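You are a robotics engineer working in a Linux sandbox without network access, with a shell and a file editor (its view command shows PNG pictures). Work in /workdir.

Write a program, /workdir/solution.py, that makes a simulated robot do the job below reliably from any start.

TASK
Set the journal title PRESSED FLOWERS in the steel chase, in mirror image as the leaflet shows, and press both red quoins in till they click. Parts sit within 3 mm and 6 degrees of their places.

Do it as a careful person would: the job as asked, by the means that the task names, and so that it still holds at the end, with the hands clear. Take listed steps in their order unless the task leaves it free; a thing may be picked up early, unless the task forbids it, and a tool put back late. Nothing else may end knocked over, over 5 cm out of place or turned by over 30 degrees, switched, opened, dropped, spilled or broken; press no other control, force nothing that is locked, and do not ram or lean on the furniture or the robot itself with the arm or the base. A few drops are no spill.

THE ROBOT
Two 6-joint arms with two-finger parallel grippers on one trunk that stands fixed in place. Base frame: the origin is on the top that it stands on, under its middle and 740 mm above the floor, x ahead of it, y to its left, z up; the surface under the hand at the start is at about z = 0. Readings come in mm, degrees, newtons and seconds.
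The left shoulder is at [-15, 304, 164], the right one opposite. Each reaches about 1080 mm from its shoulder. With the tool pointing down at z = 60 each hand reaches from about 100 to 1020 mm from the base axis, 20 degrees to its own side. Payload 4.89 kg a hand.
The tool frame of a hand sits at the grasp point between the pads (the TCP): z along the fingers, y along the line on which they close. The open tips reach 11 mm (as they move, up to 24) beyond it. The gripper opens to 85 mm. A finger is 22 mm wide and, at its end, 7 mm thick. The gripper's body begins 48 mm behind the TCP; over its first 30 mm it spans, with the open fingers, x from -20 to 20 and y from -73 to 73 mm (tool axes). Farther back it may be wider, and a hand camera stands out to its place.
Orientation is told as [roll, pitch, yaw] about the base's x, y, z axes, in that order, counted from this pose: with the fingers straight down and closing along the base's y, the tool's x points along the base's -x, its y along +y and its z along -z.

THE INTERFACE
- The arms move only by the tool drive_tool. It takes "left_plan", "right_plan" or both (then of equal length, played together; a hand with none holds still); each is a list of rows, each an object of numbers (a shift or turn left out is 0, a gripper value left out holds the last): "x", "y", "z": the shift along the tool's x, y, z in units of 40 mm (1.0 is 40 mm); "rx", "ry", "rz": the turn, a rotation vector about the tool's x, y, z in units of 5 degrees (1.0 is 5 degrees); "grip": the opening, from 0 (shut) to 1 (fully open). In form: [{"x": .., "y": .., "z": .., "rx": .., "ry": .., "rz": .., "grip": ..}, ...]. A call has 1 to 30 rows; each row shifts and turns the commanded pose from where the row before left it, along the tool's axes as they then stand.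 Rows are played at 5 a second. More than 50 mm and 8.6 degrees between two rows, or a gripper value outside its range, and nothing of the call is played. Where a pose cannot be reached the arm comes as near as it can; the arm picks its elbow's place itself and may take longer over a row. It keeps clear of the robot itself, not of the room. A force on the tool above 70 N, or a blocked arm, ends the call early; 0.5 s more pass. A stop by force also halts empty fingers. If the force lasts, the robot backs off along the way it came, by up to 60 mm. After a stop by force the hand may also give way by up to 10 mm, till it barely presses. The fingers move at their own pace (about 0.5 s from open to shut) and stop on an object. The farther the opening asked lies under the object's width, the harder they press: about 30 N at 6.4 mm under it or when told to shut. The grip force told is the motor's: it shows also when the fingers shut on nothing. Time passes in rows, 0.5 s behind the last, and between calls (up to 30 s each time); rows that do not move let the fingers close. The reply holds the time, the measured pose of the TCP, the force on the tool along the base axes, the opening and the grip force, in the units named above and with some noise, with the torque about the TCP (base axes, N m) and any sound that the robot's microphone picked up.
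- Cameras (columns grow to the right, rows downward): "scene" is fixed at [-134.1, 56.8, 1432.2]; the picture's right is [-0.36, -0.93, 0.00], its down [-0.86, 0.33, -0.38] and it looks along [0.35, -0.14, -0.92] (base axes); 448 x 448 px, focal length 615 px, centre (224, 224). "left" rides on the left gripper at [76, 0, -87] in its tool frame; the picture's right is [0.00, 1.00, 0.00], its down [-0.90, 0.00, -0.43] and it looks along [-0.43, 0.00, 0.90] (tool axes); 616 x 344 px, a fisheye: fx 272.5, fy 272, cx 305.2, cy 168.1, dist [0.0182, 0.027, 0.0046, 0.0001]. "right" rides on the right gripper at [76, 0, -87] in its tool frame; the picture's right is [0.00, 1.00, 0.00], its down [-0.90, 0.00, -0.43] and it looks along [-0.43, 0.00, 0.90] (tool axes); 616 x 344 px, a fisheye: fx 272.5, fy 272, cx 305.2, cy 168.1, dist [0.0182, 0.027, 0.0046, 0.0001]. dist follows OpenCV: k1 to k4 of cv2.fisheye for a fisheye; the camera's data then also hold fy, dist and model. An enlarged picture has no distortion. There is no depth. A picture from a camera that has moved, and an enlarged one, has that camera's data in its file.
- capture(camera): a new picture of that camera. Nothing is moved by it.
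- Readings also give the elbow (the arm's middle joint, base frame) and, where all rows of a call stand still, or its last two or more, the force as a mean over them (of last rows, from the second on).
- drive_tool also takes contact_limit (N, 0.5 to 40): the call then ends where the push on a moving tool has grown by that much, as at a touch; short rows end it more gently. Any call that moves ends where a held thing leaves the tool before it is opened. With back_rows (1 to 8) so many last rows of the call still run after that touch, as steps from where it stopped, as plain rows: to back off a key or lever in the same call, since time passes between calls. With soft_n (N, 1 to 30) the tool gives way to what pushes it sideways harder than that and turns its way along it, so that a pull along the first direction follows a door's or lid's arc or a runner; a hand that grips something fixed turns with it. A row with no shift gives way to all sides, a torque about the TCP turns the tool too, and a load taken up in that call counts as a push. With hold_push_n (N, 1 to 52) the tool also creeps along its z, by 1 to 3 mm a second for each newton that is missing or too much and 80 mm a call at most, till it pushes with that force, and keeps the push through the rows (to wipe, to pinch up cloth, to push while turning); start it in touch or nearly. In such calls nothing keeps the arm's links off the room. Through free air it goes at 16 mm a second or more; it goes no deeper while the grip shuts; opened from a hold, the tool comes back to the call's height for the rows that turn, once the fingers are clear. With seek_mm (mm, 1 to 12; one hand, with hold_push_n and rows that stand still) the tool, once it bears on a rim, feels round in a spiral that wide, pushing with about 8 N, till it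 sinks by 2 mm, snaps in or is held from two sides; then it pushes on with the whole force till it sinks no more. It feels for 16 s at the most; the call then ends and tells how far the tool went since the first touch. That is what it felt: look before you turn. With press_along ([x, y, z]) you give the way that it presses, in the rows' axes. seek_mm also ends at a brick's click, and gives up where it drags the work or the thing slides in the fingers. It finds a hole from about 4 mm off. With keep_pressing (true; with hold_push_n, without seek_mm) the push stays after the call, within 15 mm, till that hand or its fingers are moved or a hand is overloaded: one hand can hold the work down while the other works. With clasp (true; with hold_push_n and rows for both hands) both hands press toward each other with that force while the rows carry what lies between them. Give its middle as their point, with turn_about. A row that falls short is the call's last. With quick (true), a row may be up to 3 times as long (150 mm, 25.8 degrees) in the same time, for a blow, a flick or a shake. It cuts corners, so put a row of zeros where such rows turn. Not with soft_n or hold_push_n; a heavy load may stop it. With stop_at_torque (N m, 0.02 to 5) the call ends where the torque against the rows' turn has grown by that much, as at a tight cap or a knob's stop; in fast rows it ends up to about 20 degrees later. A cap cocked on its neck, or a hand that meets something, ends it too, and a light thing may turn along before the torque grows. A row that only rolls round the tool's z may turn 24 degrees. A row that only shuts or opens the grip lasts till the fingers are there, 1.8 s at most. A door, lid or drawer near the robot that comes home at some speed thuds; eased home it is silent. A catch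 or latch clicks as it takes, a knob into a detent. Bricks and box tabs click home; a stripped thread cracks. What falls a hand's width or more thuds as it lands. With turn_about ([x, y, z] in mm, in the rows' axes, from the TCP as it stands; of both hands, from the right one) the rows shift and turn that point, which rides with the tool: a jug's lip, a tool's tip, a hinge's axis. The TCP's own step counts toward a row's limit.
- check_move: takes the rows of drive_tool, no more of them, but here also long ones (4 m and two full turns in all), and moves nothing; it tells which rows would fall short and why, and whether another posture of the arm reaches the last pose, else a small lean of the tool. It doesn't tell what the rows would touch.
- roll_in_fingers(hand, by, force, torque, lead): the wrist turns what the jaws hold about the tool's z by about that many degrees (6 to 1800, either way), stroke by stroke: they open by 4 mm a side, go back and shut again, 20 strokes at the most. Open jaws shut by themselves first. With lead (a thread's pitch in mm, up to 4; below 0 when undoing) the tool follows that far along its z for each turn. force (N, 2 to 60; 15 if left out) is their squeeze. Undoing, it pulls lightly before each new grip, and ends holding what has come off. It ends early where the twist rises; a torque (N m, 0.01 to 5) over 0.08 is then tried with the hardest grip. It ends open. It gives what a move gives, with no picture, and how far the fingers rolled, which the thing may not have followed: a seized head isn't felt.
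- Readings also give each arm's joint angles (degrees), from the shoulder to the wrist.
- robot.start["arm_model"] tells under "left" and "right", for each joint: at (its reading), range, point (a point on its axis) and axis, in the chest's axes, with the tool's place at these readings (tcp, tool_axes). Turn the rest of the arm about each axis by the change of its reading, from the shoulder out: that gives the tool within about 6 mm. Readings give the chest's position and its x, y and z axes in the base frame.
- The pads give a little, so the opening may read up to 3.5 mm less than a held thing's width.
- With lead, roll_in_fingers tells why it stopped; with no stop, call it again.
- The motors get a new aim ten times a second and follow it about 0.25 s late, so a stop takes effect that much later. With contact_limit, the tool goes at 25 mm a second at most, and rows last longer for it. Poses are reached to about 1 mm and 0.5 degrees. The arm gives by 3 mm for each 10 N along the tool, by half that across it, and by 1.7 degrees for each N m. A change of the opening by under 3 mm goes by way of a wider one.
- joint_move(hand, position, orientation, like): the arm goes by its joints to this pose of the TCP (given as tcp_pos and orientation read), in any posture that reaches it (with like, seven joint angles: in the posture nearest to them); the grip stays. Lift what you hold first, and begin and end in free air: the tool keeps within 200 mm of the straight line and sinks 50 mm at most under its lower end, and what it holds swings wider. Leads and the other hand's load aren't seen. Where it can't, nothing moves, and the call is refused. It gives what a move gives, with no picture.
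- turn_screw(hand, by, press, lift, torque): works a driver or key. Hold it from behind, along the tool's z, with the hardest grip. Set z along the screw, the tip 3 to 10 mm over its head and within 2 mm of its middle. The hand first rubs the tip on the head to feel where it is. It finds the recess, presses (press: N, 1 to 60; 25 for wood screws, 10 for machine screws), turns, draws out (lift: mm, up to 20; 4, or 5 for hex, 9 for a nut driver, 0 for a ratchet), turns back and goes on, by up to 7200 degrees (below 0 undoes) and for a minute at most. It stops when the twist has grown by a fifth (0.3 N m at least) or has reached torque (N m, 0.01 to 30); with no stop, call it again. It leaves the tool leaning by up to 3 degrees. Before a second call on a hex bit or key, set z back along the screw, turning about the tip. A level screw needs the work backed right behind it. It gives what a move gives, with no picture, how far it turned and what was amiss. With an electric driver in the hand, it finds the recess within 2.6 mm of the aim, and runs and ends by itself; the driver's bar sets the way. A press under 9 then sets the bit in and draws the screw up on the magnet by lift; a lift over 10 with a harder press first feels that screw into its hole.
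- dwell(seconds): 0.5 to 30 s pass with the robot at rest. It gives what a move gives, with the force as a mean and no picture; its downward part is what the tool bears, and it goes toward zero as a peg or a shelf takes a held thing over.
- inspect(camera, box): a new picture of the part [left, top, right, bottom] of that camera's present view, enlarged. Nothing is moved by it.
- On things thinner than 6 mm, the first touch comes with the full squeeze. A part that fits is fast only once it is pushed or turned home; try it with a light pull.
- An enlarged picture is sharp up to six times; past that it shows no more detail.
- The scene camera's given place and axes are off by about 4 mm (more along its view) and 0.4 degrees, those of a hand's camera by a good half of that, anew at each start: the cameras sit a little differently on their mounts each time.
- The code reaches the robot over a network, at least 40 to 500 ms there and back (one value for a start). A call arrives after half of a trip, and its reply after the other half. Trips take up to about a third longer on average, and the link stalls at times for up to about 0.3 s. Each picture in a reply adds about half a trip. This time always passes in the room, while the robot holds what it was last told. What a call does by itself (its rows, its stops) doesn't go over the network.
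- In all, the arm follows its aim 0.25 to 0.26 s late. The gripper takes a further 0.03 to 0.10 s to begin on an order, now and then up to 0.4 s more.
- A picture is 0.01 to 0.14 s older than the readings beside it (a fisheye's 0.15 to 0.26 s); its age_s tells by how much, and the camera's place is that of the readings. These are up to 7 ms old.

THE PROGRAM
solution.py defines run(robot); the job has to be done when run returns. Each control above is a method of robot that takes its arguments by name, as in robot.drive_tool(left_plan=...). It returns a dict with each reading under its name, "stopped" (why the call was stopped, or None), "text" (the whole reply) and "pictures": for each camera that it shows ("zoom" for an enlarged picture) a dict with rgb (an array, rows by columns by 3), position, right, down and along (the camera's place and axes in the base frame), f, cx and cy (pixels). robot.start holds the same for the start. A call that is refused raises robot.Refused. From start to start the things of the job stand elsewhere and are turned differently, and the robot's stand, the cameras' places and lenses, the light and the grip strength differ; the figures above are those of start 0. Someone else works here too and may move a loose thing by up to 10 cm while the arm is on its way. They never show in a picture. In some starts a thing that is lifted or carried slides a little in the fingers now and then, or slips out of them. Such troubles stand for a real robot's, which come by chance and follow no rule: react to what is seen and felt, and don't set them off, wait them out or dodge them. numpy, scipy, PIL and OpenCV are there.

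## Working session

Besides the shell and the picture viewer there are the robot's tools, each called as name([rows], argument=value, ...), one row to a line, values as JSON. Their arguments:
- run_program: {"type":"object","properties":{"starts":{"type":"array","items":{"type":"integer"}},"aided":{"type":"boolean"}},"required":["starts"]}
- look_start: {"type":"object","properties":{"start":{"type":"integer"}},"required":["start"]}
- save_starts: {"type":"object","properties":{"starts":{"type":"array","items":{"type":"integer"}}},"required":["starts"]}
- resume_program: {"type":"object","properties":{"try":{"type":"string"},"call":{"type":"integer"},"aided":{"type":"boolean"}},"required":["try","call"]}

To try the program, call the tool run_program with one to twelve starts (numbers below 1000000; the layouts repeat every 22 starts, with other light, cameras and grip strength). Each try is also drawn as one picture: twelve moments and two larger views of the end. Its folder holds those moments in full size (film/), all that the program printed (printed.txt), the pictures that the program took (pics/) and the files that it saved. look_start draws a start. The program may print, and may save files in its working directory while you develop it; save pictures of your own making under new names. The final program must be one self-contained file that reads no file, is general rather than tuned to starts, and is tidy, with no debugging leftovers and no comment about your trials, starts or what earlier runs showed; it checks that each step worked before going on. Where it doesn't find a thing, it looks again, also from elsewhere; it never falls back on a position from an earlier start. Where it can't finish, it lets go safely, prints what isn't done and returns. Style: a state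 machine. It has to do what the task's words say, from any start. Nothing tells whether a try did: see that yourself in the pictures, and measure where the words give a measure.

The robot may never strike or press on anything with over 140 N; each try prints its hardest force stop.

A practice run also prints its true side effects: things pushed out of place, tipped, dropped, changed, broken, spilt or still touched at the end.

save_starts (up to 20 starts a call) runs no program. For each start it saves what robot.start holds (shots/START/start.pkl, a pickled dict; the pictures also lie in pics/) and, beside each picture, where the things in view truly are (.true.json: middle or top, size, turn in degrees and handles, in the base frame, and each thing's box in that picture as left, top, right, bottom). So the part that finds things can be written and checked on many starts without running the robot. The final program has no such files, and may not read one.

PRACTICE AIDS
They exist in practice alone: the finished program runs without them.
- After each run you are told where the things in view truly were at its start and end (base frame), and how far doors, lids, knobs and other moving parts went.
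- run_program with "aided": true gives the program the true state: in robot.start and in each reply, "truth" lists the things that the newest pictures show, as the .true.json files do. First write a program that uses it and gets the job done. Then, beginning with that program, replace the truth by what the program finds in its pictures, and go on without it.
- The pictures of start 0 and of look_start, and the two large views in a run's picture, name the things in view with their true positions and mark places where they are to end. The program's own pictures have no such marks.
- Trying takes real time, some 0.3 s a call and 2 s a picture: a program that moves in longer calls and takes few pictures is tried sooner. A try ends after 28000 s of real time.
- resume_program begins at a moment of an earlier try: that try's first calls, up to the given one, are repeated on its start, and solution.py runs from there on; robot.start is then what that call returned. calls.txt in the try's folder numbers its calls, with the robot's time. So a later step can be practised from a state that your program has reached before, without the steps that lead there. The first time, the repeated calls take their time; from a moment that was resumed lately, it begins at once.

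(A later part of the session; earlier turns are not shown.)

```bash
cd /workdir && wc -l src/*.py dev/*.py && cat src/00_head.py src/05_things.py && cat src/20_motion.py
```

```text
    23 src/00_head.py
    18 src/05_things.py
    36 src/10_glyphs.py
   297 src/20_motion.py
   255 src/30_vision.py
   180 src/35_parts.py
   227 src/40_bench.py
   387 src/50_job.py
    35 dev/base.py
    15 dev/chase0.py
    55 dev/collect.py
    19 dev/colors.py
    38 dev/glyphs.py
    27 dev/h.py
    27 dev/kin.py
     5 dev/ls.py
    38 dev/m2.py
    30 dev/mkglyph.py
    18 dev/montage.py
     1 dev/opt.py
    23 dev/rect.py
    27 dev/stat.py
     4 dev/t.py
    15 dev/t1.py
    17 dev/t2.py
    32 dev/t3.py
    15 dev/t4.py
    15 dev/t5.py
    19 dev/t6.py
    21 dev/t6b.py
    73 dev/trace.py
    12 dev/v.py
    74 dev/x.py
  2078 total
"""Sets PRESSED FLOWERS in the steel chase, in mirror image, and locks both rows with the red quoins.

Units are mm, degrees and newtons, in the robot's base frame unless said otherwise.
"""
import functools
import itertools
import math

import cv2
import numpy as np
from scipy import ndimage
from scipy.spatial.transform import Rotation

# The robot.
X, Y, Z = np.eye(3)
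TOOL_DOWN = np.diag([-1.0, 1.0, -1.0])
FULL_OPENING = 85.0
PAD_HALF_WIDTH = 11.0
CAMERA_AXES = np.array([[0.0, -0.902, -0.431], [1.0, 0.0, 0.0], [0.0, -0.431, 0.902]])   # in the tool frame
CAMERA_PLACE = np.array([76.0, 0.0, -87.5])
FISHEYE_FOCAL, FISHEYE_CENTRE, FISHEYE_SIZE = 275.0, np.array([305.0, 168.0]), np.array([616, 344])
MAST_POLE = (np.array([0.0, 0.0, 110.0]), np.array([-170.0, 0.0, 900.0]), 22.0)


# The job. A part's frame lies at its middle: x along the row, y up the letter, z out of its face.
# The chase's frame lies on the table: x toward the closed end of its two pockets.
DEPTH = 24.0
SIZES = {letter: np.array([width, DEPTH, 23.0]) for letter, width in
         dict(P=17, R=18, E=16.5, S=16, D=19, F=15.5, L=15, O=19.5, W=24, B=17.5, T=18.5).items()}
SIZES.update({"wide spacer": np.array([18.0, DEPTH, 20.0]), "narrow spacer": np.array([12.5, DEPTH, 20.0]),
              "quoin": np.array([13.6, DEPTH, 21.8]), "block": np.array([17.5, DEPTH, 23.0])})
ROWS = ((25.0, [*"PRESSED", "wide spacer"]), (-25.0, [*"FLOWERS", "narrow spacer"]))
CHASE_SIZE = np.array([190.0, 112.0, 13.0])
POCKET_END, POCKET_FLOOR = 76.0, 4.0
QUOIN_TAPER, QUOIN_FOOT = 7.0, (3.8, 1.4, 0)      # how high its foot is bevelled, and by how much
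TRAY_FLOOR = 6.0
LEAFLET_WIDTH, LEAFLET_LENGTH, LEAFLET_SLOPE = 418.0, 302.0, 61.0

# Weights of log red, green and blue by which each thing stands out from what is round it by about 1.
TINTS = {"ink": (-0.9, 0, 0), "block": (2, 0, -2), "wide spacer": (-2.6, 1, 1.6), "narrow spacer": (0.7, 0.7, -1.4),
         "quoin": (1.2, -1.2, 0), "chase": (5, -10, 5), "leaflet": (1.5, 0, 0)}
# --------------------------------------------------------------------------- geometry
# A tool pose is (x, y, z, roll, pitch, yaw); its yaw is not wrapped, so it also tells the wrist's turn.


def wrap(degrees):
    return (degrees + 180.0) % 360.0 - 180.0


def unit(v):
    return v / np.linalg.norm(v, axis=-1, keepdims=True)


def turn(axis, degrees):
    return Rotation.from_euler(axis, degrees, degrees=True).as_matrix()


def heading(v):
    return math.degrees(math.atan2(v[1], v[0]))


def axes_of(pose):
    return turn("xyz", np.asarray(pose, float)[..., 3:]) @ TOOL_DOWN


def pose_of(position, axes):
    return np.r_[position, Rotation.from_matrix(axes @ TOOL_DOWN).as_euler("xyz", degrees=True)]


def shifted(pose, by):
    return np.r_[pose[:3] + by, pose[3:]]


def tip_reach(opening):
    """How far the finger tips stand beyond the TCP."""
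    return 24.3 - 57.2 + math.sqrt(57.2 ** 2 - (opening / 2 - 6.2) ** 2)


class Frame:
    """A rigid placement: axes in columns, and an origin."""

    def __init__(self, axes, origin):
        self.axes = np.asarray(axes, float)
        self.origin = np.asarray(origin, float)

    @classmethod
    def flat(cls, x, y, z, yaw):
        return cls(turn("z", yaw), (x, y, z))

    @classmethod
    def tool(cls, pose):
        return cls(axes_of(pose), pose[:3])

    @property
    def yaw(self):
        return heading(self.axes[:, 0])

    def __call__(self, points):
        return np.asarray(points, float) @ self.axes.T + self.origin

    def __matmul__(self, other):
        return Frame(self.axes @ other.axes, self(other.origin))

    def inverse(self):
        return Frame(self.axes.T, -self.origin @ self.axes)

    def nudged(self, step):
        """Shifted by step[:3] and turned about its origin by the rotation vector step[3:] (radians)."""
        return Frame(cv2.Rodrigues(np.array(step[3:], float))[0] @ self.axes, self.origin + step[:3])


class Box:
    """An obstacle, with the distance to keep from it."""

    def __init__(self, frame, size, margin):
        self.frame, self.half, self.margin = frame, np.asarray(size, float) / 2, margin

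    def distance(self, points):
        over = np.abs((points - self.frame.origin) @ self.frame.axes) - self.half
        return np.linalg.norm(np.maximum(over, 0), axis=-1) + np.minimum(over.max(-1), 0)


def capsule_distance(points, start, end, radius):
    """Points (poses, n, 3) against one capsule for each pose."""
    start, along = start[..., None, :], (end - start)[..., None, :]
    share = np.clip(((points - start) * along).sum(-1) / (along * along).sum(-1), 0, 1)
    return np.linalg.norm(points - start - share[..., None] * along, axis=-1) - radius


def hand_balls(opening):
    """The hand as balls (x, y, z, radius) in the tool frame."""
    tip, half = tip_reach(opening), opening / 2
    balls = [(0, 0, -70, 24), (0, 0, -105, 42), (0, 0, -140, 42), (83, 0, -98, 23), (55, 0, -115, 14),
             (-44, -10, -92, 20), (-44, 10, -92, 20)]
    for s in (-1, 1):
        for x in (-10.5, -5.5, 0, 5.5, 10.5):
            for y, back in ((0.5, 0.5), (6.5, 0.5), (0.5, 8), (9.5, 8), (0.5, 16), (13, 16), (13, 26)):
                balls.append((x, s * (half + y), tip - back, 0.5))
        for x in (-8, 8):
            balls += [(x, s * (half + 17), tip - 46, 13), (x, s * (half / 2 + 37), tip - 68, 13),
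                      (x, s * 60, -66, 14), (x, s * 35, -70, 14)]
    return np.array(balls, float)


def interpolate(path, step, swing):
    """Poses along a path of way points, at most step mm and swing degrees apart."""
    poses = [path[0]]
    for a, b in zip(path[:-1], path[1:]):
        count = math.ceil(max(np.linalg.norm(b[:3] - a[:3]) / step, np.linalg.norm(b[3:] - a[3:]) / swing, 1))
        poses += list(np.linspace(a, b, count + 1)[1:])
    return np.array(poses)


def rows_along(poses):
    """The rows of drive_tool that lead from the first pose through the others."""
    axes, rows = axes_of(poses), []
    for i in range(len(poses) - 1):
        shift = (poses[i + 1, :3] - poses[i, :3]) @ axes[i] / 40
        spin = Rotation.from_matrix(axes[i].T @ axes[i + 1]).as_rotvec(degrees=True) / 5
        rows.append(dict(zip(("x", "y", "z", "rx", "ry", "rz"), map(float, np.r_[shift, spin]))))
    return rows


# --------------------------------------------------------------------------- arms


class Arm:
    """One arm: its readings, its shape for collision tests and its moves."""

    def __init__(self, robot, name):
        self.robot, self.name = robot, name
        self.side = 1 if name == "left" else -1
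        self.base = np.add(robot.start["chest position"], robot.start["arm_model"][name]["point"][0])
        self.park = np.r_[self.base[:2] + (220, self.side * 290), 290, 0, 0, self.side * 90]
        self.mount = Frame(np.eye(3), np.zeros(3))      # the true camera in the frame of the given one
        self.table = None                               # the table's colour in this arm's camera
        self.other = None
        self.read(robot.start)
        self.stance = self.pose                         # where it waits while the other arm works

    def read(self, reply):
        self.pose = self.unwound(np.r_[reply[self.name + "_tcp_pos"], reply[self.name + "_orientation"]])
        self.opening = reply[self.name + "_opening"]
        self.force = np.array(reply.get(self.name + "_mean force", reply[self.name + "_ft_force"]), float)
        self.text, self.stopped = reply["text"], reply.get("stopped")

    def solve(self, poses):
        """For each pose: how far it is within the joints' ranges, the last joint's angle, the links as capsules."""
        poses = np.atleast_2d(poses)
        axes, up = axes_of(poses), np.array([0.0, 0.0, 1.0])
        tool_x, tool_z = axes[:, :, 0], axes[:, :, 2]
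        hub = poses[:, :3] - 242 * tool_z
        out = hub - self.base
        radius = np.hypot(out[:, 0], out[:, 1])
        bearing = np.arctan2(out[:, 1], out[:, 0]) + self.side * np.arcsin(np.minimum(134 / radius, 1))
        ahead = np.c_[np.cos(bearing), np.sin(bearing), 0 * bearing]
        aside = self.side * np.cross(ahead, up)
        link = unit(self.side * np.cross(aside, tool_z))
        wrist = hub - 100 * link
        far, high = ((wrist - self.base) * ahead).sum(1), wrist[:, 2] - self.base[2]
        span = np.hypot(far, high)
        bend = np.arccos(np.clip((span ** 2 - 425 ** 2 - 392 ** 2) / (2 * 425 * 392), -1, 1))
        lean = np.arctan2(far, high) - np.arctan2(392 * np.sin(bend), 425 + 392 * np.cos(bend))
        elbow = self.base + 425 * (np.sin(lean)[:, None] * ahead + np.cos(lean)[:, None] * up)
        rough = poses[:, 5] - np.degrees(bearing)
        exact = np.degrees(np.arctan2((np.cross(link, tool_x) * tool_z).sum(1), -(link * tool_x).sum(1)))
        twist = rough + wrap(exact - rough)
        slack = np.min([radius - 175, span - 150, 795 - span, far - 20, 164 - np.abs(twist),
                        np.degrees(lean) + 88, 50 - np.degrees(np.arcsin(np.abs((aside * tool_z).sum(1))))], axis=0)
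        foot = self.base * (1, 1, 0) + 0 * ahead
        links = [(foot, foot + 45 * up, 78), (foot + 60 * up, foot + 175 * up, 62),
                 (self.base + 38 * aside, self.base + 155 * aside, 62),
                 (self.base + 138 * aside, elbow + 138 * aside, 52), (elbow + 155 * aside, elbow + 10 * aside, 60),
                 (elbow + 7 * aside, wrist - 127 * aside, 42), (wrist - 145 * aside, wrist, 42),
                 (wrist, hub, 42), (hub - 20 * tool_z, hub + 100 * tool_z, 42)]
        return slack, twist, links

    def unwound(self, pose):
        """The same pose with the yaw that the last joint can take."""
        pose = np.array(pose, float)
        pose[5] -= 360 * round(self.solve(pose)[1][0] / 360)
        return pose

    def capsules(self):
        """The waiting arm, with its hand."""
        tool = Frame.tool(self.stance)
        links = [(a[0], b[0], radius) for a, b, radius in self.solve(self.stance)[2]]
        return links + [(tool((0, 0, -40)), tool((0, 0, -100)), 80), (tool((0, 0, -110)), tool((83, 0, -98)), 30)]

    def clearance(self, poses, obstacles, opening, load=None):
        """The least room to spare over these poses; below 0 where one is out of reach or too near something."""
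        poses = np.atleast_2d(poses)
        slack, _, links = self.solve(poses)
        room = slack.min()
        if room < 0:
            return room
        balls = hand_balls(opening)
        if load is not None:
            balls = np.vstack([balls, np.c_[load, np.zeros(len(load))]])
        hand = np.einsum("nij,kj->nki", axes_of(poses), balls[:, :3]) + poses[:, None, :3]
        counts = (4, 10, 4, 10, 5, 3, 4)
        limbs = np.concatenate([np.linspace(a, b, n, axis=1) for (a, b, _), n in zip(links[2:], counts)], axis=1)
        girth = np.repeat([radius for _, _, radius in links[2:]], counts)
        points, radii = np.concatenate([limbs, hand], axis=1), np.r_[girth, balls[:, 3]]
        for first, own in ((sum(counts[:4]), links[:3]), (sum(counts[:6]), [links[3], links[5]])):
            for link in own:
                room = min(room, (capsule_distance(points[:, first:], *link) - radii[first:]).min() - 15)
        for link in self.other.capsules() + [MAST_POLE]:
            room = min(room, (capsule_distance(points, *link) - radii).min() - 30)
        for box in obstacles:
            if room < 0:
                break
            low = points[..., 2] - radii < box.frame.origin[2] + np.abs(box.frame.axes[2]) @ box.half + 30
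            if low.any():
                gaps = box.distance(points[low]) - np.broadcast_to(radii, low.shape)[low]
                room = min(room, gaps.min() - box.margin)
        return room

    def arc(self, a, b):
        """Way points from a to b that swing round the arm's base."""
        ends = [p[:2] - self.base[:2] for p in (a, b)]
        radii = np.linspace(*np.linalg.norm(ends, axis=1), 7)
        angles = np.radians(np.linspace(*map(heading, ends), 7))
        path = np.linspace(a, b, 7)
        path[:, :2] = self.base[:2] + radii[:, None] * np.c_[np.cos(angles), np.sin(angles)]
        return list(path)

    def routes(self, start, goal, obstacles, opening, load=None):
        """Clear paths from start to goal, the plainest first."""
        floor = min(0, self.clearance(start, obstacles, opening, load) - 0.5)

        def leg(a, b):
            for path in ([a, b], self.arc(a, b)):
                if self.clearance(interpolate(path, 15, 8), obstacles, opening, load) >= floor:
                    return path[1:]
            return None

        height, middle = max(start[2], goal[2]), (start[5] + goal[5]) / 2
        options = [[], [np.r_[start[:2], height, start[3:]], np.r_[goal[:2], height, goal[3:]]]]
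        hubs = [np.array(xy) * (1, self.side) for xy in ((300, 0), (330, 180), (250, -150), (400, 350), (350, -330))]
        hubs.sort(key=lambda xy: np.linalg.norm(xy - start[:2]) + np.linalg.norm(xy - goal[:2]))
        for lift in (0, 60, 150):
            above = [np.r_[p[:2], height + lift, p[3:]] for p in (start, goal)]
            for xy in hubs:
                at = np.r_[xy, height + lift]
                for via in ([np.r_[at, 0, 0, middle]], [np.r_[at, start[3:]], np.r_[at, goal[3:]]]):
                    options += [via, [above[0]] + via + [above[1]]] if lift else [via]
        for via in options:
            path = [start]
            for stop in via + [goal]:
                more = leg(path[-1], stop) if np.abs(stop - path[-1]).max() > 1e-6 else []
                if more is None:
                    break
                path += more
            else:
                yield path

    def allows(self, path):
        """Whether the robot's own test lets the arm follow the path."""
        poses = interpolate(path, 150, 40)[:31]
        return "fall short" not in self.robot.check_move(**{self.name + "_plan": rows_along(poses)})["text"]

    def drive(self, rows, **options):
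        """Plays the rows; gives the reason if the robot stopped them early."""
        for first in range(0, len(rows), 30):
            reply = self.robot.drive_tool(**{self.name + "_plan": rows[first:first + 30]}, **options)
            self.read(reply)
            if reply["stopped"]:
                return reply["stopped"]
        return None

    def follow(self, path, step=45.0, opening=None, **options):
        """Goes from where the tool stands through the way points, and comes to rest."""
        rows = rows_along(interpolate([self.pose] + list(path), step, 8.0)) + [{}]
        if opening is not None:
            rows[0]["grip"] = opening / FULL_OPENING
        return self.drive(rows, **options)

    def settle(self, pose, within):
        """Corrects what the last move has left over; tells whether the tool is then near that pose."""
        for _ in range(3):
            if np.linalg.norm(self.pose[:3] - pose[:3]) < within and np.abs(self.pose[3:] - pose[3:]).max() < within:
                return True
            if self.follow([pose]):
                return False
        return np.abs(self.pose - pose).max() < within + 1.5

    def grip(self, opening):
        self.drive([{"grip": opening / FULL_OPENING}, {}])

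    def look(self, point, radius):
        """An enlarged picture of what lies within radius of a point."""
        ray = (Frame.tool(self.pose) @ Frame(CAMERA_AXES, CAMERA_PLACE)).inverse()(point)
        pixel = FISHEYE_CENTRE + FISHEYE_FOCAL * math.atan2(np.hypot(*ray[:2]), ray[2]) * unit(ray[:2] + 1e-9)
        half = FISHEYE_FOCAL * math.atan2(radius, np.linalg.norm(ray))
        pixel = np.clip(pixel, (half + 1, 12), FISHEYE_SIZE - (half + 2, 12))
        box = np.round(np.r_[pixel - (half, 10), pixel + (half, 10)]).astype(int).tolist()
        return View(self.robot.inspect(camera=self.name, box=box)["pictures"]["zoom"], self)
```

```bash
cd /workdir && cat src/50_job.py
```

```text
# --------------------------------------------------------------------------- the job

SURVEY = ((490, 130, 280), (490, 380, 280), (360, 370, 220), (350, 110, 220), (200, 140, 220))    # for the left hand
SEARCH = [(x, side * y) for side in (1, -1) for x, y in ((110, 130), (300, 100), (440, 120), (500, 420), (260, 420), (120, 300))]


class Stuck(Exception):
    """The job can't go on."""


def pose_looking(point, distance, yaw, slant):
    """The tool's pose from which its camera sees a point, slant degrees from straight above."""
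    pitch = 15 - slant
    ray = turn("z", yaw) @ turn("y", -slant) @ -Z
    return np.r_[point - distance * ray - axes_of((0, 0, 0, 0, pitch, yaw)) @ CAMERA_PLACE, 0, pitch, yaw]


class Job:
    """The state machine. Each state is a method that does one step, checks it, and returns the next state."""

    def __init__(self, robot):
        self.robot, self.bench = robot, Bench()
        self.arms = [Arm(robot, "left"), Arm(robot, "right")]
        self.arms[0].other, self.arms[1].other = self.arms[::-1]
        self.arm = self.arms[0]         # the arm at work; the other one waits
        self.views, self.plan, self.part = [], None, None
        self.failed, self.vantages, self.efforts, self.pressed = set(), None, {}, 0

    def run(self):
        state = self.rise
        try:
            while state:
                state = state()
        except (Stuck, self.robot.Refused) as reason:
            self.give_up(reason)

    # ----- helpers

    def spend(self, step, most):
        """Counts an attempt at a step, for the part that is due."""
        key = step, self.bench.filled, self.pressed
        self.efforts[key] = self.efforts.get(key, 0) + 1
        if self.efforts[key] > most:
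            raise Stuck(f"too many attempts to {step}")

    def use(self, arm):
        """Makes this arm the one at work, once the other is out of its way."""
        if arm.other.stance is not arm.other.park or arm is not self.arm:
            if not any(self.travel(arm.other, arm.other.park) for _ in range(2)):
                raise Stuck(f"the {arm.other.name} arm can't make way")
            arm.other.stance = arm.other.park
        self.arm = arm

    def travel(self, arm, goal, opening=None, load=None):
        """Takes the tool to a pose by a clear route; tells whether it got there."""
        goal, obstacles = arm.unwound(goal), self.bench.for_travel()
        width = max(arm.opening, opening or 0)
        for path in itertools.islice(arm.routes(arm.pose, goal, obstacles, width, load), 4):
            if arm.allows(path):
                return not arm.follow(path[1:], opening=opening) and arm.settle(goal, 3)
        return False

    def nearest_first(self, point):
        return sorted(self.arms, key=lambda arm: self.effort(arm, point))

    def effort(self, arm, point):
        return abs(np.linalg.norm(point[:2] - arm.base[:2]) - 400) + 220 * (arm is not self.arm)

    def look_at(self, point, radius, distance, ways, arms=None):
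        """A picture of a point from the first of these ways (yaw, slant) that an arm can take; or None."""
        for arm in arms or self.nearest_first(point):
            for yaw, slant in ways:
                pose = arm.unwound(pose_looking(point, distance, yaw, slant))
                if arm.clearance(pose, self.bench.for_travel(), 60) >= 0:
                    self.use(arm)
                    if self.travel(arm, pose, 60):
                        return arm.look(point, radius)
        return None

    def overlook(self, point, yaw=0):
        """A wide picture of the table round a point."""
        ways = [(yaw + more, slant) for slant in (0, 15, 30) for more in (0, 90, -90, 180)]
        return self.look_at(np.r_[point[:2], 10], 190, 290, ways)

    def miss(self, point):
        """Has the next search begin round this point."""
        self.vantages = [(point, 0), (point, 120)] + [(xy, yaw) for yaw in (0, 100) for xy in SEARCH]

    def holds(self):
        return abs(self.arm.opening - self.plan.width) < (8 if self.plan.part.kind == "block" else 3.5)

    # ----- getting to know the table

    def rise(self):
        for arm in self.arms:
            arm.follow([np.r_[arm.pose[:2], max(arm.pose[2], 320), arm.pose[3:]]], contact_limit=15)
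            arm.stance = arm.pose
        return self.survey

    def survey(self):
        """Pictures of the whole table; finds the chase and the leaflet in them."""
        self.spend("find the chase and the leaflet", 4)
        again, self.views = len(self.views) > 0, []
        for arm in (self.arm, self.arm.other):
            self.use(arm)
            for x, y, z in SURVEY:
                if self.travel(arm, np.array([x, arm.side * y, z + 25 * again, 0, 13, -20 * arm.side * again]), FULL_OPENING):
                    self.views.append(arm.look(Frame.tool(arm.pose)(CAMERA_PLACE + (-57, 0, 295)), 180))
            own = [view for view in self.views if view.arm is arm]
            if not own:
                raise Stuck(f"the {arm.name} arm can't look over the table")
            arm.table = table_colour(own)
        (chase, chase_support), (leaflet, leaflet_support) = find_chase(self.views), find_leaflet(self.views)
        if chase_support < 0.08 or leaflet_support < 0.08:
            return self.survey
        self.bench.chase, self.bench.leaflet = chase, leaflet
        return self.calibrate

    def calibrate(self):
        """Sets each camera right by the chase, then finds the parts in the survey's pictures."""
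        bench = self.bench
        for arm in (self.arm, self.arm.other):
            centre, views = bench.chase(CHASE_SIZE * Z), []
            for yaw in (-90, 0, 90):
                ways = [(arm.side * yaw + more, slant) for more in (0, 25, -25) for slant in (0, 15, 28)]
                views.append(self.look_at(centre, 112, 185, ways, [arm]))
            views = [view for view in views if view]
            if len(views) < 2:
                return self.survey
            bench.chase, support = calibrate(arm, bench.chase, [view for view in self.views if view.arm is arm] + views)
            if support < 0.45:
                return self.survey
        bench.leaflet = fit("leaflet", bench.leaflet, self.views, (4, 2))[0]
        bench.map_bare_table(self.views)
        bench.loose = []
        bench.note([part for view in self.views for part in bench.parts_in(view)])
        self.miss(bench.chase.origin)
        return self.choose

    # ----- finding the next part

    def plans(self, parts):
        """The ways to bring one of these parts nearer to its slot that haven't failed, the easiest first."""
        bench = self.bench
        direct = [plan for part in parts if part.upright and part.kind != "block"
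                  for arm in self.arms for plan in setting_plans(bench, arm, part)]
        direct.sort(key=lambda plan: self.effort(plan.arm, plan.pick[0]) + 0.5 * abs(plan.pick[0][5] - plan.put[0][5])
                    + 0.3 * abs(plan.pick[0][5] - plan.arm.pose[5]) - 10 * plan.opening)
        shifts = (plan for part in sorted(parts, key=lambda part: not part.upright)
                  for plan in shifting_plans(bench, self.nearest_first(part.frame.origin), part))
        return (plan for plan in itertools.chain(direct, shifts) if self.key(plan) not in self.failed)

    @staticmethod
    def key(plan):
        return plan.name, *np.round(plan.part.frame.origin[:2] / 30).tolist()

    def choose(self):
        bench = self.bench
        if bench.filled == len(SLOTS):
            return self.press
        kind = SLOTS[bench.filled][0]
        self.spend(f"find a way to the {kind}", 70)
        parts = [part for part in bench.loose if part.kind == kind]
        self.plan = next(self.plans([part for part in parts if part.upright or part.sides_seen]), None)
        if self.plan:
            return self.approach
        unsure = [part for part in parts if part.sides_seen is None] + bench.doubtful()
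        if unsure:
            self.part = unsure[0]
            return self.examine
        unread = [part for part in bench.loose if part.kind == "block" and part.close and part.support > 0.5]
        self.plan = next(self.plans(unread), None) if kind in GLYPHS else None
        return self.approach if self.plan else self.search

    def search(self):
        """Looks again, from the next place that is left."""
        if not self.vantages:
            raise Stuck(f"found no {SLOTS[self.bench.filled][0]} within reach")
        view = self.overlook(*self.vantages.pop(0))
        if view:
            self.bench.note(self.bench.parts_in(view))
        return self.choose

    def examine(self):
        """Looks at a part closely, side by side, till it is clear what it is and how it lies."""
        bench, part, sides = self.bench, self.part, 0
        edge = heading(min(part.frame.axes.T, key=lambda axis: abs(axis[2])))
        for yaw in edge + np.array([0, 180, 90, 270]):
            ways = [(yaw + more, slant) for slant in (42, 32, 24) for more in (0, 25, -25)]
            view = self.look_at(part.frame.origin, 45, 155, ways)
            if view:
                sides, before = sides + 1, part
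                part = bench.renew(part, view)
                if part is None:
                    self.miss(before.frame.origin)
                    return self.choose
                letter = read_side(part, view) if part.kind == "block" else None
                if letter:
                    bench.forget(part)
                    bench.note([letter])
                    part = letter
                if part.kind != "block":
                    break
        part.sides_seen = sides
        return self.choose

    def approach(self):
        """Goes above the part and measures it there."""
        plan, bench = self.plan, self.bench
        self.use(plan.arm)
        if not self.travel(plan.arm, plan.pick[1], plan.opening):
            self.failed.add(self.key(plan))
            return self.choose
        part = bench.renew(plan.part, plan.arm.look(plan.part.frame.origin, 58))
        if part is None:
            self.miss(plan.part.frame.origin)
            return self.search
        if part.kind != plan.part.kind:
            return self.choose
        if not part.close:
            self.failed.add(self.key(plan))
            return self.choose

        def offset(other):
            return np.abs(other.pick[1] - plan.arm.pose).max() if other.arm is plan.arm else np.inf

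        plans = list(itertools.islice(self.plans([part]), 1 if plan.spot else 8))
        self.plan = min(plans, key=offset, default=None)
        if self.plan is None:
            return self.choose
        return self.pick if offset(self.plan) < 13 else self.approach if self.spend("reach the part", 12) is None else None

    # ----- moving it

    def pick(self):
        plan, arm = self.plan, self.arm
        self.spend("grasp the part", 10)
        pose, above = plan.pick
        arm.follow([above], opening=plan.opening)
        if arm.follow([pose], step=5, contact_limit=6):
            short = np.linalg.norm(arm.pose[:3] - pose[:3])
            arm.follow([shifted(arm.pose, 2 * Z)])
            if short > 3:
                arm.follow([above])
                self.failed.add(self.key(plan))
                return self.choose
        else:
            arm.settle(pose, 0.8)
        plan.grip = (Frame.tool(pose) @ plan.grip.inverse()).inverse() @ Frame.tool(arm.pose)
        arm.grip(0)
        self.bench.forget(plan.part)
        if not self.holds():
            arm.grip(plan.opening)
            arm.follow([above])
            return self.lose
        return self.lose if arm.follow([above], step=20) or not self.holds() else self.carry

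    def lose(self):
        """The part isn't in the hand: looks for it, beginning here."""
        self.arm.grip(40)
        self.miss(self.arm.pose[:3])
        return self.search

    def carry(self):
        plan, arm = self.plan, self.arm
        self.spend("carry the part", 12)
        arrived = self.travel(arm, plan.put[1], load=plan.load)
        if not self.holds():
            return self.lose
        if not arrived:
            return self.carry if arm.stopped else self.divert
        expected = Frame.tool(arm.pose) @ plan.grip.inverse()
        if plan.part.upright and plan.part.kind != "block":
            held = find_in_hand(plan.part.kind, expected, arm.look(expected.origin, 30))
            if held.support > 0.45:
                plan.grip = held.frame.inverse() @ Frame.tool(arm.pose)
            elif not plan.spot:
                return self.divert
        return self.put_down if plan.spot else self.aim

    def divert(self):
        """The part can't go where it was meant to as it is held: takes it to a spot of the table."""
        self.spend("put the part down", 4)
        self.failed.add(self.key(self.plan))
        if not self.plan.aim_at_table(self.bench, np.round(self.plan.part.frame.axes[2])):
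            raise Stuck("no place to put the part down")
        return self.carry

    def put_down(self):
        plan, arm = self.plan, self.arm
        tool = plan.spot @ plan.grip
        pose = arm.unwound(pose_of(tool.origin, tool.axes))
        above = shifted(pose, plan.put[1][:3] - plan.put[0][:3])
        arm.follow([above])
        if not arm.follow([shifted(pose, 4 * Z)], step=4, contact_limit=4):
            arm.follow([shifted(pose, -4 * Z)], step=1, contact_limit=3)
        if not self.holds():
            arm.follow([above])
            return self.lose
        arm.follow([shifted(arm.pose, 0.5 * Z)])
        arm.grip(plan.width + 10)
        arm.follow([above], step=20)
        if self.bench.renew(Part(plan.part.kind, plan.spot), arm.look(plan.spot.origin, 58)) is None:
            return self.lose
        return self.choose

    # ----- setting it

    def aim(self):
        """Measures the chase from above the slot."""
        plan, arm, bench = self.plan, self.arm, self.bench
        view = arm.look(Frame.tool(arm.pose)((45, 0, 60)), 125)
        view.cover(Frame.tool(arm.pose)(plan.load))
        chase, support = fit("chase", bench.chase, [view], (4, 2, 1))
        if support < 0.4:
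            return self.refind_chase
        bench.chase = chase
        return self.lower if plan.aim_at_slot(bench) else self.divert

    def refind_chase(self):
        self.spend("find the chase again", 3)
        arm, bench = self.arm, self.bench
        if self.travel(arm, np.r_[arm.pose[:2], 200, 0, 0, arm.pose[5]], load=self.plan.load):
            view = arm.look(bench.chase.origin, 260)
            chase, support = find_chase([view])
            if support > 0.4:
                bench.chase = chase
        if not self.holds():
            return self.lose
        return self.carry if self.plan.aim_at_slot(bench) else self.divert

    def lower(self):
        """Takes the part down into the pocket, a little short of its place."""
        plan, arm, bench = self.plan, self.arm, self.bench
        self.spend("lower the part into the chase", 8)
        short = bench.chase.axes @ (0 if plan.part.kind == "quoin" else -2.5, 0, 0)
        pose, above = (shifted(pose, short) for pose in plan.put)
        arm.follow([above])
        arm.settle(above, 0.4)
        if not arm.follow([shifted(pose, 3 * Z)], step=2.5, contact_limit=7):
            arm.follow([shifted(pose, -3 * Z)], step=0.8, contact_limit=4)
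        if not self.holds():
            return self.release
        if arm.pose[2] > pose[2] + 3.5:
            arm.follow([above])
            return self.carry
        return self.release if plan.part.kind == "quoin" else self.close_up

    def close_up(self):
        """Slides the part along the row till it meets the one before."""
        arm, along = self.arm, self.bench.chase.axes[:, 0]
        arm.follow([shifted(arm.pose, 1.0 * Z)])
        way = (self.plan.put[0][:3] - arm.pose[:3]) @ along + 1.2
        arm.follow([shifted(arm.pose, way * along)], step=0.5, contact_limit=3)
        return self.release

    def release(self):
        self.arm.grip(DEPTH + 8)
        self.arm.follow([np.r_[self.arm.pose[:2], self.plan.put[1][2:]]], step=15)
        return self.verify

    def verify(self):
        """Sees whether the part stands in its slot."""
        arm, bench = self.arm, self.bench
        slot = bench.slot(bench.filled)
        view = arm.look(slot.frame.origin, 45)
        frame, support = fit(slot.kind, slot.frame, [view])
        offset = slot.frame.inverse() @ frame
        if support > (0.65 if slot.kind in GLYPHS else 0.3) and np.linalg.norm(offset.origin) < 2 and abs(offset.yaw) < 4:
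            bench.filled += 1
            self.failed = set()
            self.miss(bench.chase.origin)
            return self.choose
        bench.note(bench.parts_in(view))
        self.miss(slot.frame.origin)
        return self.choose

    def press(self):
        return None

    def give_up(self, reason):
        print("Not done:", reason)


def run(robot):
    Job(robot).run()
```

```bash
cd /workdir && cat src/40_bench.py; cat dev/trace.py dev/opt.py dev/build.sh dev/h.py
```

```text
# --------------------------------------------------------------------------- the bench


def slots():
    """What goes where in the chase, in the leaflet's order."""
    for y, kinds in ROWS:
        end = POCKET_END
        for kind in kinds:
            yield kind, Frame.flat(end - SIZES[kind][0] / 2, y, POCKET_FLOOR + SIZES[kind][2] / 2, 0)
            end -= SIZES[kind][0]
    for y, _ in ROWS:
        yield "quoin", Frame.flat((end - POCKET_END) / 2, y, POCKET_FLOOR + SIZES["quoin"][2] / 2, 0)


SLOTS = list(slots())


class Bench:
    """What is known of the things on the table."""

    def __init__(self):
        self.chase, self.leaflet = None, None
        self.loose, self.filled, self.bare_spots = [], 0, []

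    def slot(self, index):
        return Part(SLOTS[index][0], self.chase @ SLOTS[index][1])

    def chase_box(self, margin):
        return Box(self.chase @ Frame.flat(0, 0, CHASE_SIZE[2] / 2, 0), CHASE_SIZE, margin)

    def room(self, height):
        """The mast, the leaflet, bounds short of the walls, and a floor at this height."""
        leaflet, width = (self.leaflet, LEAFLET_WIDTH) if self.leaflet else (Frame.flat(425, 0, 0, 0), 900)
        board = leaflet @ Frame(turn("y", -LEAFLET_SLOPE), (0, 0, 0)) @ Frame.flat(LEAFLET_LENGTH / 2, 0, -70, 0)
        return [Box(Frame.flat(0, 0, height - 100, 0), (4000, 4000, 200), 0), Box(board, (LEAFLET_LENGTH, width, 140), 8),
                Box(Frame.flat(-18, 0, 107, 0), (190, 60, 30), 8), Box(Frame.flat(770, 0, 0, 0), (200, 4000, 3000), 0),
                *(Box(Frame.flat(0, y, 0, 0), (4000, 200, 3000), 0) for y in (-920, 920)),
                *(Box(Frame.flat(0, 0, 45, yaw), (100, 42, 90), 4) for yaw in (0, 45, 90, 135))]

    def for_travel(self):
        return self.room(36)

    def for_work(self, without=None):
        """All that the hand must keep clear of when it goes down to a part."""
        return (self.room(1.5) + [self.chase_box(0.7)] + [self.slot(i).box(0.2) for i in range(self.filled)]
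                + [part.box(3) for part in self.loose if part is not without])

    def floors_at(self, point):
        """The heights at which a part may stand there."""
        if abs(point[1]) > 640 or not -110 < point[0] < 680:
            return ()
        if self.chase_box(0).distance(np.r_[point[:2], 1]) < 0:
            return POCKET_FLOOR, CHASE_SIZE[2]
        return 0.0, TRAY_FLOOR

    def is_loose(self, part, view):
        """Whether this is neither a part that is already set nor a red mark of the chase."""
        if any(self.slot(i).distance(part.frame.origin) < 7 for i in range(self.filled)):
            return False
        x, y, _ = self.chase.inverse()(view.at_height(part.frame.origin, POCKET_FLOOR + 3))
        return not (part.kind == "quoin" and -100 < x < -55 and abs(abs(y) - ROWS[0][0]) < 14)

    def parts_in(self, view):
        view.cover(self.leaflet(body("leaflet")))
        return [part for part in find_parts(view, self.floors_at) if self.is_loose(part, view)]

    def note(self, parts):
        """Takes in parts that were just seen, unless a better sight of the same is at hand."""
        for part in sorted(parts, key=lambda part: part.trust):
            near = [old for old in self.loose if old.distance(part.frame.origin) < 13]
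            if not any(old.trust > part.trust + 0.2 and old.distance(part.frame.origin) < 7 for old in near):
                self.loose = [old for old in self.loose if old not in near] + [part]

    def renew(self, part, view):
        """Takes in a picture of a part's place; gives what lies there now."""
        seen = self.parts_in(view)
        if all(other.distance(part.frame.origin) > 13 for other in seen):
            self.forget(part)
        self.note(seen)
        return min((other for other in self.loose if other.distance(part.frame.origin) <= 13),
                   key=lambda other: other.distance(part.frame.origin), default=None)

    def forget(self, part):
        self.loose = [other for other in self.loose if other is not part]

    def doubtful(self):
        """Parts that may be something else than they seemed from afar, the likeliest first."""
        needed = [kind for kind, _ in SLOTS[self.filled:]]
        kinds = [part.kind for part in self.loose]
        return sorted((part for part in self.loose if part.sides_seen is None and (
            part.kind == "block" or not part.close and kinds.count(part.kind) > needed.count(part.kind) + (part.kind in "BT"))),
            key=lambda part: -part.support - (part.kind == "block"))

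    def map_bare_table(self, views):
        centre = np.array([290.0, 0.0, 0.0])
        picture = mosaic(views, centre, (200, 400), 2)
        coloured = (np.abs(picture @ (1, -1, 0)) > 0.14) | (picture[..., 0] == 0)
        rows, columns = np.nonzero(ndimage.distance_transform_edt(np.pad(~coloured, 1))[1:-1:10, 1:-1:10] > 11)
        self.bare_spots = list(centre + np.c_[20 * columns - 200, 20 * rows - 400, 0 * rows])

    def free_spots(self, part):
        """Places on the bare table with room round them, the roomiest and handiest first."""
        others = [other for other in self.loose if other is not part]

        def room(spot):
            return min([other.distance(spot) - 20 for other in others] + [self.chase_box(0).distance(spot),
                       -self.leaflet.inverse()(spot)[0] - 30, np.hypot(*spot[:2]) - 140, 70])

        spots = []
        for spot in sorted(self.bare_spots, key=lambda spot: part.distance(spot) - 8 * room(spot)):
            if room(spot) > 25 and part.distance(spot) > 20 and all(np.linalg.norm(spot - s) > 45 for s in spots):
                spots.append(spot)
        return spots[:12]


# --------------------------------------------------------------------------- grasps

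RISE = 42.0             # how high parts are lifted
TIPS_ABOVE_FOOT = 12.0  # so that the tips stay above the chase when the part is down in it
PADS_BEHIND = 1.5       # so that the pads stay off the part that was set before


def grip_frame(closing, back, tips, width):
    """The tool in a part's frame: closing along one way, coming from another, the middle of its tips at a point."""
    return Frame(np.c_[np.cross(back, closing), closing, -back], tips + tip_reach(width) * back)


def twins(part):
    """The part's frames that look alike."""
    return [part.frame @ Frame.flat(0, 0, 0, yaw) for yaw in ((0,) if part.kind in GLYPHS and part.kind != "O" else (0, 180))]


def setting_grips(kind):
    width, _, height = SIZES[kind]
    tips = np.array([min(0, width / 2 - PAD_HALF_WIDTH - PADS_BEHIND), 0, TIPS_ABOVE_FOOT - height / 2])
    return [grip_frame(way, Z, tips, DEPTH) for way in (Y, -Y)]


def shifting_grips(part):
    """Grips to take a part elsewhere, each with the part's axis that is then up; first those that right it."""
    up, size = np.round(part.frame.axes[2]), SIZES[part.kind]
    sides = [axis for axis in np.vstack([np.eye(3), -np.eye(3)]) if axis @ up == 0]
    if part.kind == "block":
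        better = sides if part.sides_seen == 4 else []
    else:
        better = sides if up[2] < 0 else [] if up[2] > 0 else [Z, -Z] if "spacer" in part.kind else [Z]
    ways = [(new_up, way * np.cross(up, new_up), new_up, lean)
            for lean in (45, 35, 55, 25, 65) for new_up in better for way in (1, -1)]
    ways += [(up, closing, np.cross(closing, up), lean) for lean in (0, 12, -12, 24, -24, 34, -34, 44, -44) for closing in sides]
    for new_up, closing, toward, lean in ways:
        back, tips = math.cos(math.radians(lean)) * up + math.sin(math.radians(lean)) * toward, np.zeros(3)
        for axis in (up, new_up):
            corner = tips @ axis + np.abs(axis) @ size / 2 - PAD_HALF_WIDTH * abs(np.cross(back, closing) @ axis)
            tips = tips + axis * max(0, 3 - corner)
        yield grip_frame(closing, back, tips, np.abs(closing) @ size), new_up


def entrance(arm, tool, openings, obstacles, load, rise=RISE):
    """The arm's pose for this frame of the tool, and one above it with a clear way between them; or None."""
    pose = arm.unwound(pose_of(tool.origin, tool.axes))
    if all(arm.clearance(pose, obstacles, opening) >= 0 for opening in openings):
        for way, carried in ((Z, None), (-tool.axes[:, 2], load)):
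            above = shifted(pose, way * rise / way[2])
            if arm.clearance(np.linspace(pose, above, 7)[1:], obstacles, max(openings), carried) >= 0:
                return pose, above
    return None


class Plan:
    """How an arm takes a part, and where to: its slot, or else a spot of the table to take it anew from."""

    def __init__(self, bench, arm, part, frame, grip, name):
        self.arm, self.part, self.grip, self.name = arm, part, grip, name
        self.width = np.abs(grip.axes[:, 1]) @ SIZES[part.kind]
        self.pick, self.put, self.spot = None, None, None
        obstacles = bench.for_work(part)
        for play in ((18,) if part.kind == "block" else (12, 9, 6)):
            self.opening = self.width + play
            self.pick = entrance(arm, frame @ grip, (self.opening, self.width), obstacles, self.load)
            if self.pick:
                break

    @property
    def load(self):
        return self.grip.inverse()(body(self.part.kind))

    def aim_at_slot(self, bench):
        tool = bench.slot(bench.filled).frame @ self.grip
        self.spot = None
        self.put = entrance(self.arm, tool, (DEPTH + 8, DEPTH), bench.for_work(self.part), self.load, RISE - POCKET_FLOOR)
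        return self.put

    def aim_at_table(self, bench, up):
        """Chooses a spot where the part, put down with this axis up, is easy to take again."""
        kind, obstacles = self.part.kind, bench.for_work(self.part)
        closing = np.round(self.grip.axes[:, 1])
        rest, height = np.array([np.cross(closing, up), closing, up]), np.abs(up) @ SIZES[kind] / 2
        start = self.pick[0][5]
        for spot in bench.free_spots(self.part):
            for yaw in sorted(range(0, 360, 30), key=lambda yaw: abs(wrap(yaw - start))):
                self.spot = Frame(turn("z", yaw) @ rest, spot + height * Z)
                self.put = entrance(self.arm, self.spot @ self.grip, (self.width + 10, self.width), obstacles, self.load)
                if self.put and (up[2] < 1 or kind == "block" or any(
                        next(setting_plans(bench, arm, Part(kind, self.spot)), None) for arm in (self.arm, self.arm.other))):
                    return self.put
        return None


def setting_plans(bench, arm, part):
    """The ways in which this arm can take an upright part straight to the next slot."""
    for frame in twins(part):
        for i, grip in enumerate(setting_grips(part.kind)):
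            tool = frame @ grip
            plan = Plan(bench, arm, part, frame, grip, (arm.name, i, *np.round(tool.axes[:2, 0]).tolist()))
            if plan.pick and plan.aim_at_slot(bench):
                yield plan


def shifting_plans(bench, arms, part):
    """The ways to take a part to a spot of the table."""
    for grip, up in shifting_grips(part):
        for arm in arms:
            tool = part.frame @ grip
            plan = Plan(bench, arm, part, part.frame, grip, (arm.name, *np.round(tool.axes[:2, ::2] * 2).ravel().tolist()))
            if plan.pick and plan.aim_at_table(bench, up):
                yield plan

# ---- development only
import pickle, time, base64, zlib, copy
np.set_printoptions(precision=2,suppress=True,linewidth=200)
class Counted:
    def __init__(s,r): s.r=r;s.n=0;s.t=0;s.start=r.start;s.Refused=r.Refused
    def __getattr__(s,k):
        f=getattr(s.r,k)
        def g(**kw):
            s.n+=1;o=f(**kw);s.t=o.get('time',s.t) or s.t
            if k=='drive_tool' and (o['stopped'] or any(w in o['text'] for w in ('click','thud','sound','reach'))):
                a='left' if 'left_plan' in kw else 'right'
                extra=[l for l in o['text'].split('\n') if any(w in l for w in ('click','thud','sound','reach'))]
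                print(f"      #{s.n} {str(o['stopped'])[:75]} pos {o[a+'_tcp_pos']} F {o[a+'_ft_force']} op {o[a+'_opening']} {extra}")
            return o
        return g
def traced(name,f):
    def g(*a,**k):
        r=f(*a,**k)
        if name=='find_in_hand':
            d=a[2].tool.inverse()@r.frame;e=a[2].tool.inverse()@a[1]
            print(f'      held s{r.support:.2f} d{d.origin-e.origin} rot{Rotation.from_matrix(d.axes@e.axes.T).as_rotvec(degrees=True)}')
        return r
    return g
find_in_hand=traced('find_in_hand',find_in_hand)
_fit=fit;LAST={}
def fit(kind,frame,views,*a,**k):
    r=_fit(kind,frame,views,*a,**k);LAST['fit']=(kind,frame,r);return r
_look=Arm.look;LOOKS=[]
def look(self,point,radius):
    v=_look(self,point,radius);c=copy.copy(v);c.arm=self.name;c.logs=np.round(np.exp(v.logs)-4).astype(np.uint8);c.free=None;c.opening=self.opening
    LOOKS.append((self.robot.n,STATE[0],c.__dict__));return v
Arm.look=look;STATE=[None]
def snapshot(job):
    keep=job.robot,job.views;job.robot=None;job.views=[]
    for a in job.arms: a.robot=None
    def plain(o,seen={}):
        return o
    import sys
    mod=sys.modules.setdefault('sol',type(sys)('sol'))
    for c in (Job,Arm,Bench,Part,Plan,Frame): c.__module__='sol';setattr(mod,c.__name__,c)
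    b=pickle.dumps(job);job.robot,job.views=keep
    for a in job.arms: a.robot=job.robot
    return b
def run(robot):
    robot=Counted(robot);job=Job(robot);state=job.rise;snaps={}
    if 'RESUME' in globals():
        snapshot(job);name,blob,robot.n=pickle.loads(zlib.decompress(base64.b64decode(RESUME)));job=pickle.loads(blob);job.robot=robot
        for a in job.arms: a.robot=robot;a.read(robot.start)
        state=getattr(job,name)
    t0=time.time()
    try:
        while state:
            n=state.__name__;STATE[0]=n;snaps[robot.n]=(n,snapshot(job),robot.n);b=job.bench;f=b.filled;c0=robot.n;cpu=time.process_time()
            if n in('choose',) and b.filled>=globals().get('UNTIL',99): break
            state=state();x=''
            if n=='calibrate': x=f'{b.chase.origin} {b.chase.yaw:.2f} '+' '.join(f"{p.kind[:4]}{'' if p.upright else '*'}" for p in b.loose)
            if n in('choose','approach') and job.plan and state and state.__name__ in('approach','pick'):
                p=job.plan;x=f'{p.part.kind} {p.part.frame.origin} s{p.part.support:.2f} {p.arm.name} {np.round(p.pick[0][3:])} op{p.opening}'+(f' via {p.spot.origin}' if p.spot else '')
            if n in('aim','verify'):
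                k,f0,(f1,s)=LAST['fit'];d=f0.inverse()@f1;x=f'{k} s{s:.2f} d{d.origin} {d.yaw:.2f}'
            if n in('lower','close_up'): x=f'off {b.chase.axes.T@(job.arm.pose[:3]-job.plan.put[0][:3])} F{b.chase.axes.T@job.arm.force}'
            if n=='examine': x=' '.join(f"{p.kind[:4]}{'' if p.upright else '*'}:{p.sides_seen}" for p in b.loose if p.sides_seen is not None)
            print(f'[{f}] #{c0} {robot.t:.0f}s {n} {x}'+(f' cpu{time.process_time()-cpu:.0f}' if time.process_time()-cpu>4 else ''))
    except (Stuck,robot.Refused) as e:
        job.give_up(e)
    finally:
        print('END filled',job.bench.filled,'pressed',job.pressed,f'real {time.time()-t0:.0f}s')
        pickle.dump(snaps,open('snaps.pkl','wb'))
        for l in LOOKS:
            for k in ('tool','lens'): l[2][k]=(l[2][k].axes,l[2][k].origin)
            l[2]['logs']=cv2.imencode('.png',l[2]['logs'])[1]
        pickle.dump(LOOKS,open('looks.pkl','wb'))
UNTIL=3
#!/bin/bash
cd /workdir; cat src/*.py "$@" > solution.py; python3 -c "import ast;ast.parse(open('solution.py').read())"
import pickle,glob,sys,time
exec(''.join(open(f).read() for f in sorted(glob.glob('/workdir/src/*.py'))))
np.set_printoptions(precision=2,suppress=True,linewidth=160)
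class Fake:
    def __init__(s,n): s.name=n;s.mount=Frame(np.eye(3),np.zeros(3));s.opening=85
def load(f,opening=85):
    log,truth=pickle.load(open(f+'/look.pkl','rb'))
    arms={n:Fake(n) for n in ('left','right')};V=[]
    for e in log:
        tag,a,pose,p=e[:4]
        arms[a].pose=pose;arms[a].opening=e[4] if len(e)>4 else opening;v=View(p,arms[a]);v.tag=tag;v.rgb=p['rgb'];V.append(v)
    for a in arms.values():
        S=[v for v in V if v.arm is a and v.tag=='survey']
        if S: a.table=table_colour(S)
    return arms,V,truth
RUNS=['runs/008_start7']+sorted(glob.glob('runs/010_*'))
def draw(v,items,sc=1):
    im=np.ascontiguousarray(v.rgb[...,::-1]);im=cv2.resize(im,None,fx=sc,fy=sc,interpolation=cv2.INTER_CUBIC)
    for kind,fr,*txt in items:
        for t,l in outlines(kind,fr,v):
            cv2.polylines(im,[np.round(((v.project(fr(l))+.5)*sc-.5)*16).astype(np.int32)],True,(0,255,255),1,cv2.LINE_AA,4)
        if txt: cv2.putText(im,str(txt[0]),tuple((v.project(fr.origin)*sc+(10,-14)).astype(int).tolist()),0,.5,(255,255,255),1)
    return im
def sheet(ims,cols,sc=1,out='dev/v.png'):
    ims=list(ims)
    while len(ims)%cols: ims.append(ims[0]*0)
    cv2.imwrite(out,cv2.resize(np.vstack([np.hstack(ims[i:i+cols]) for i in range(0,len(ims),cols)]),None,fx=sc,fy=sc,interpolation=cv2.INTER_AREA))
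```

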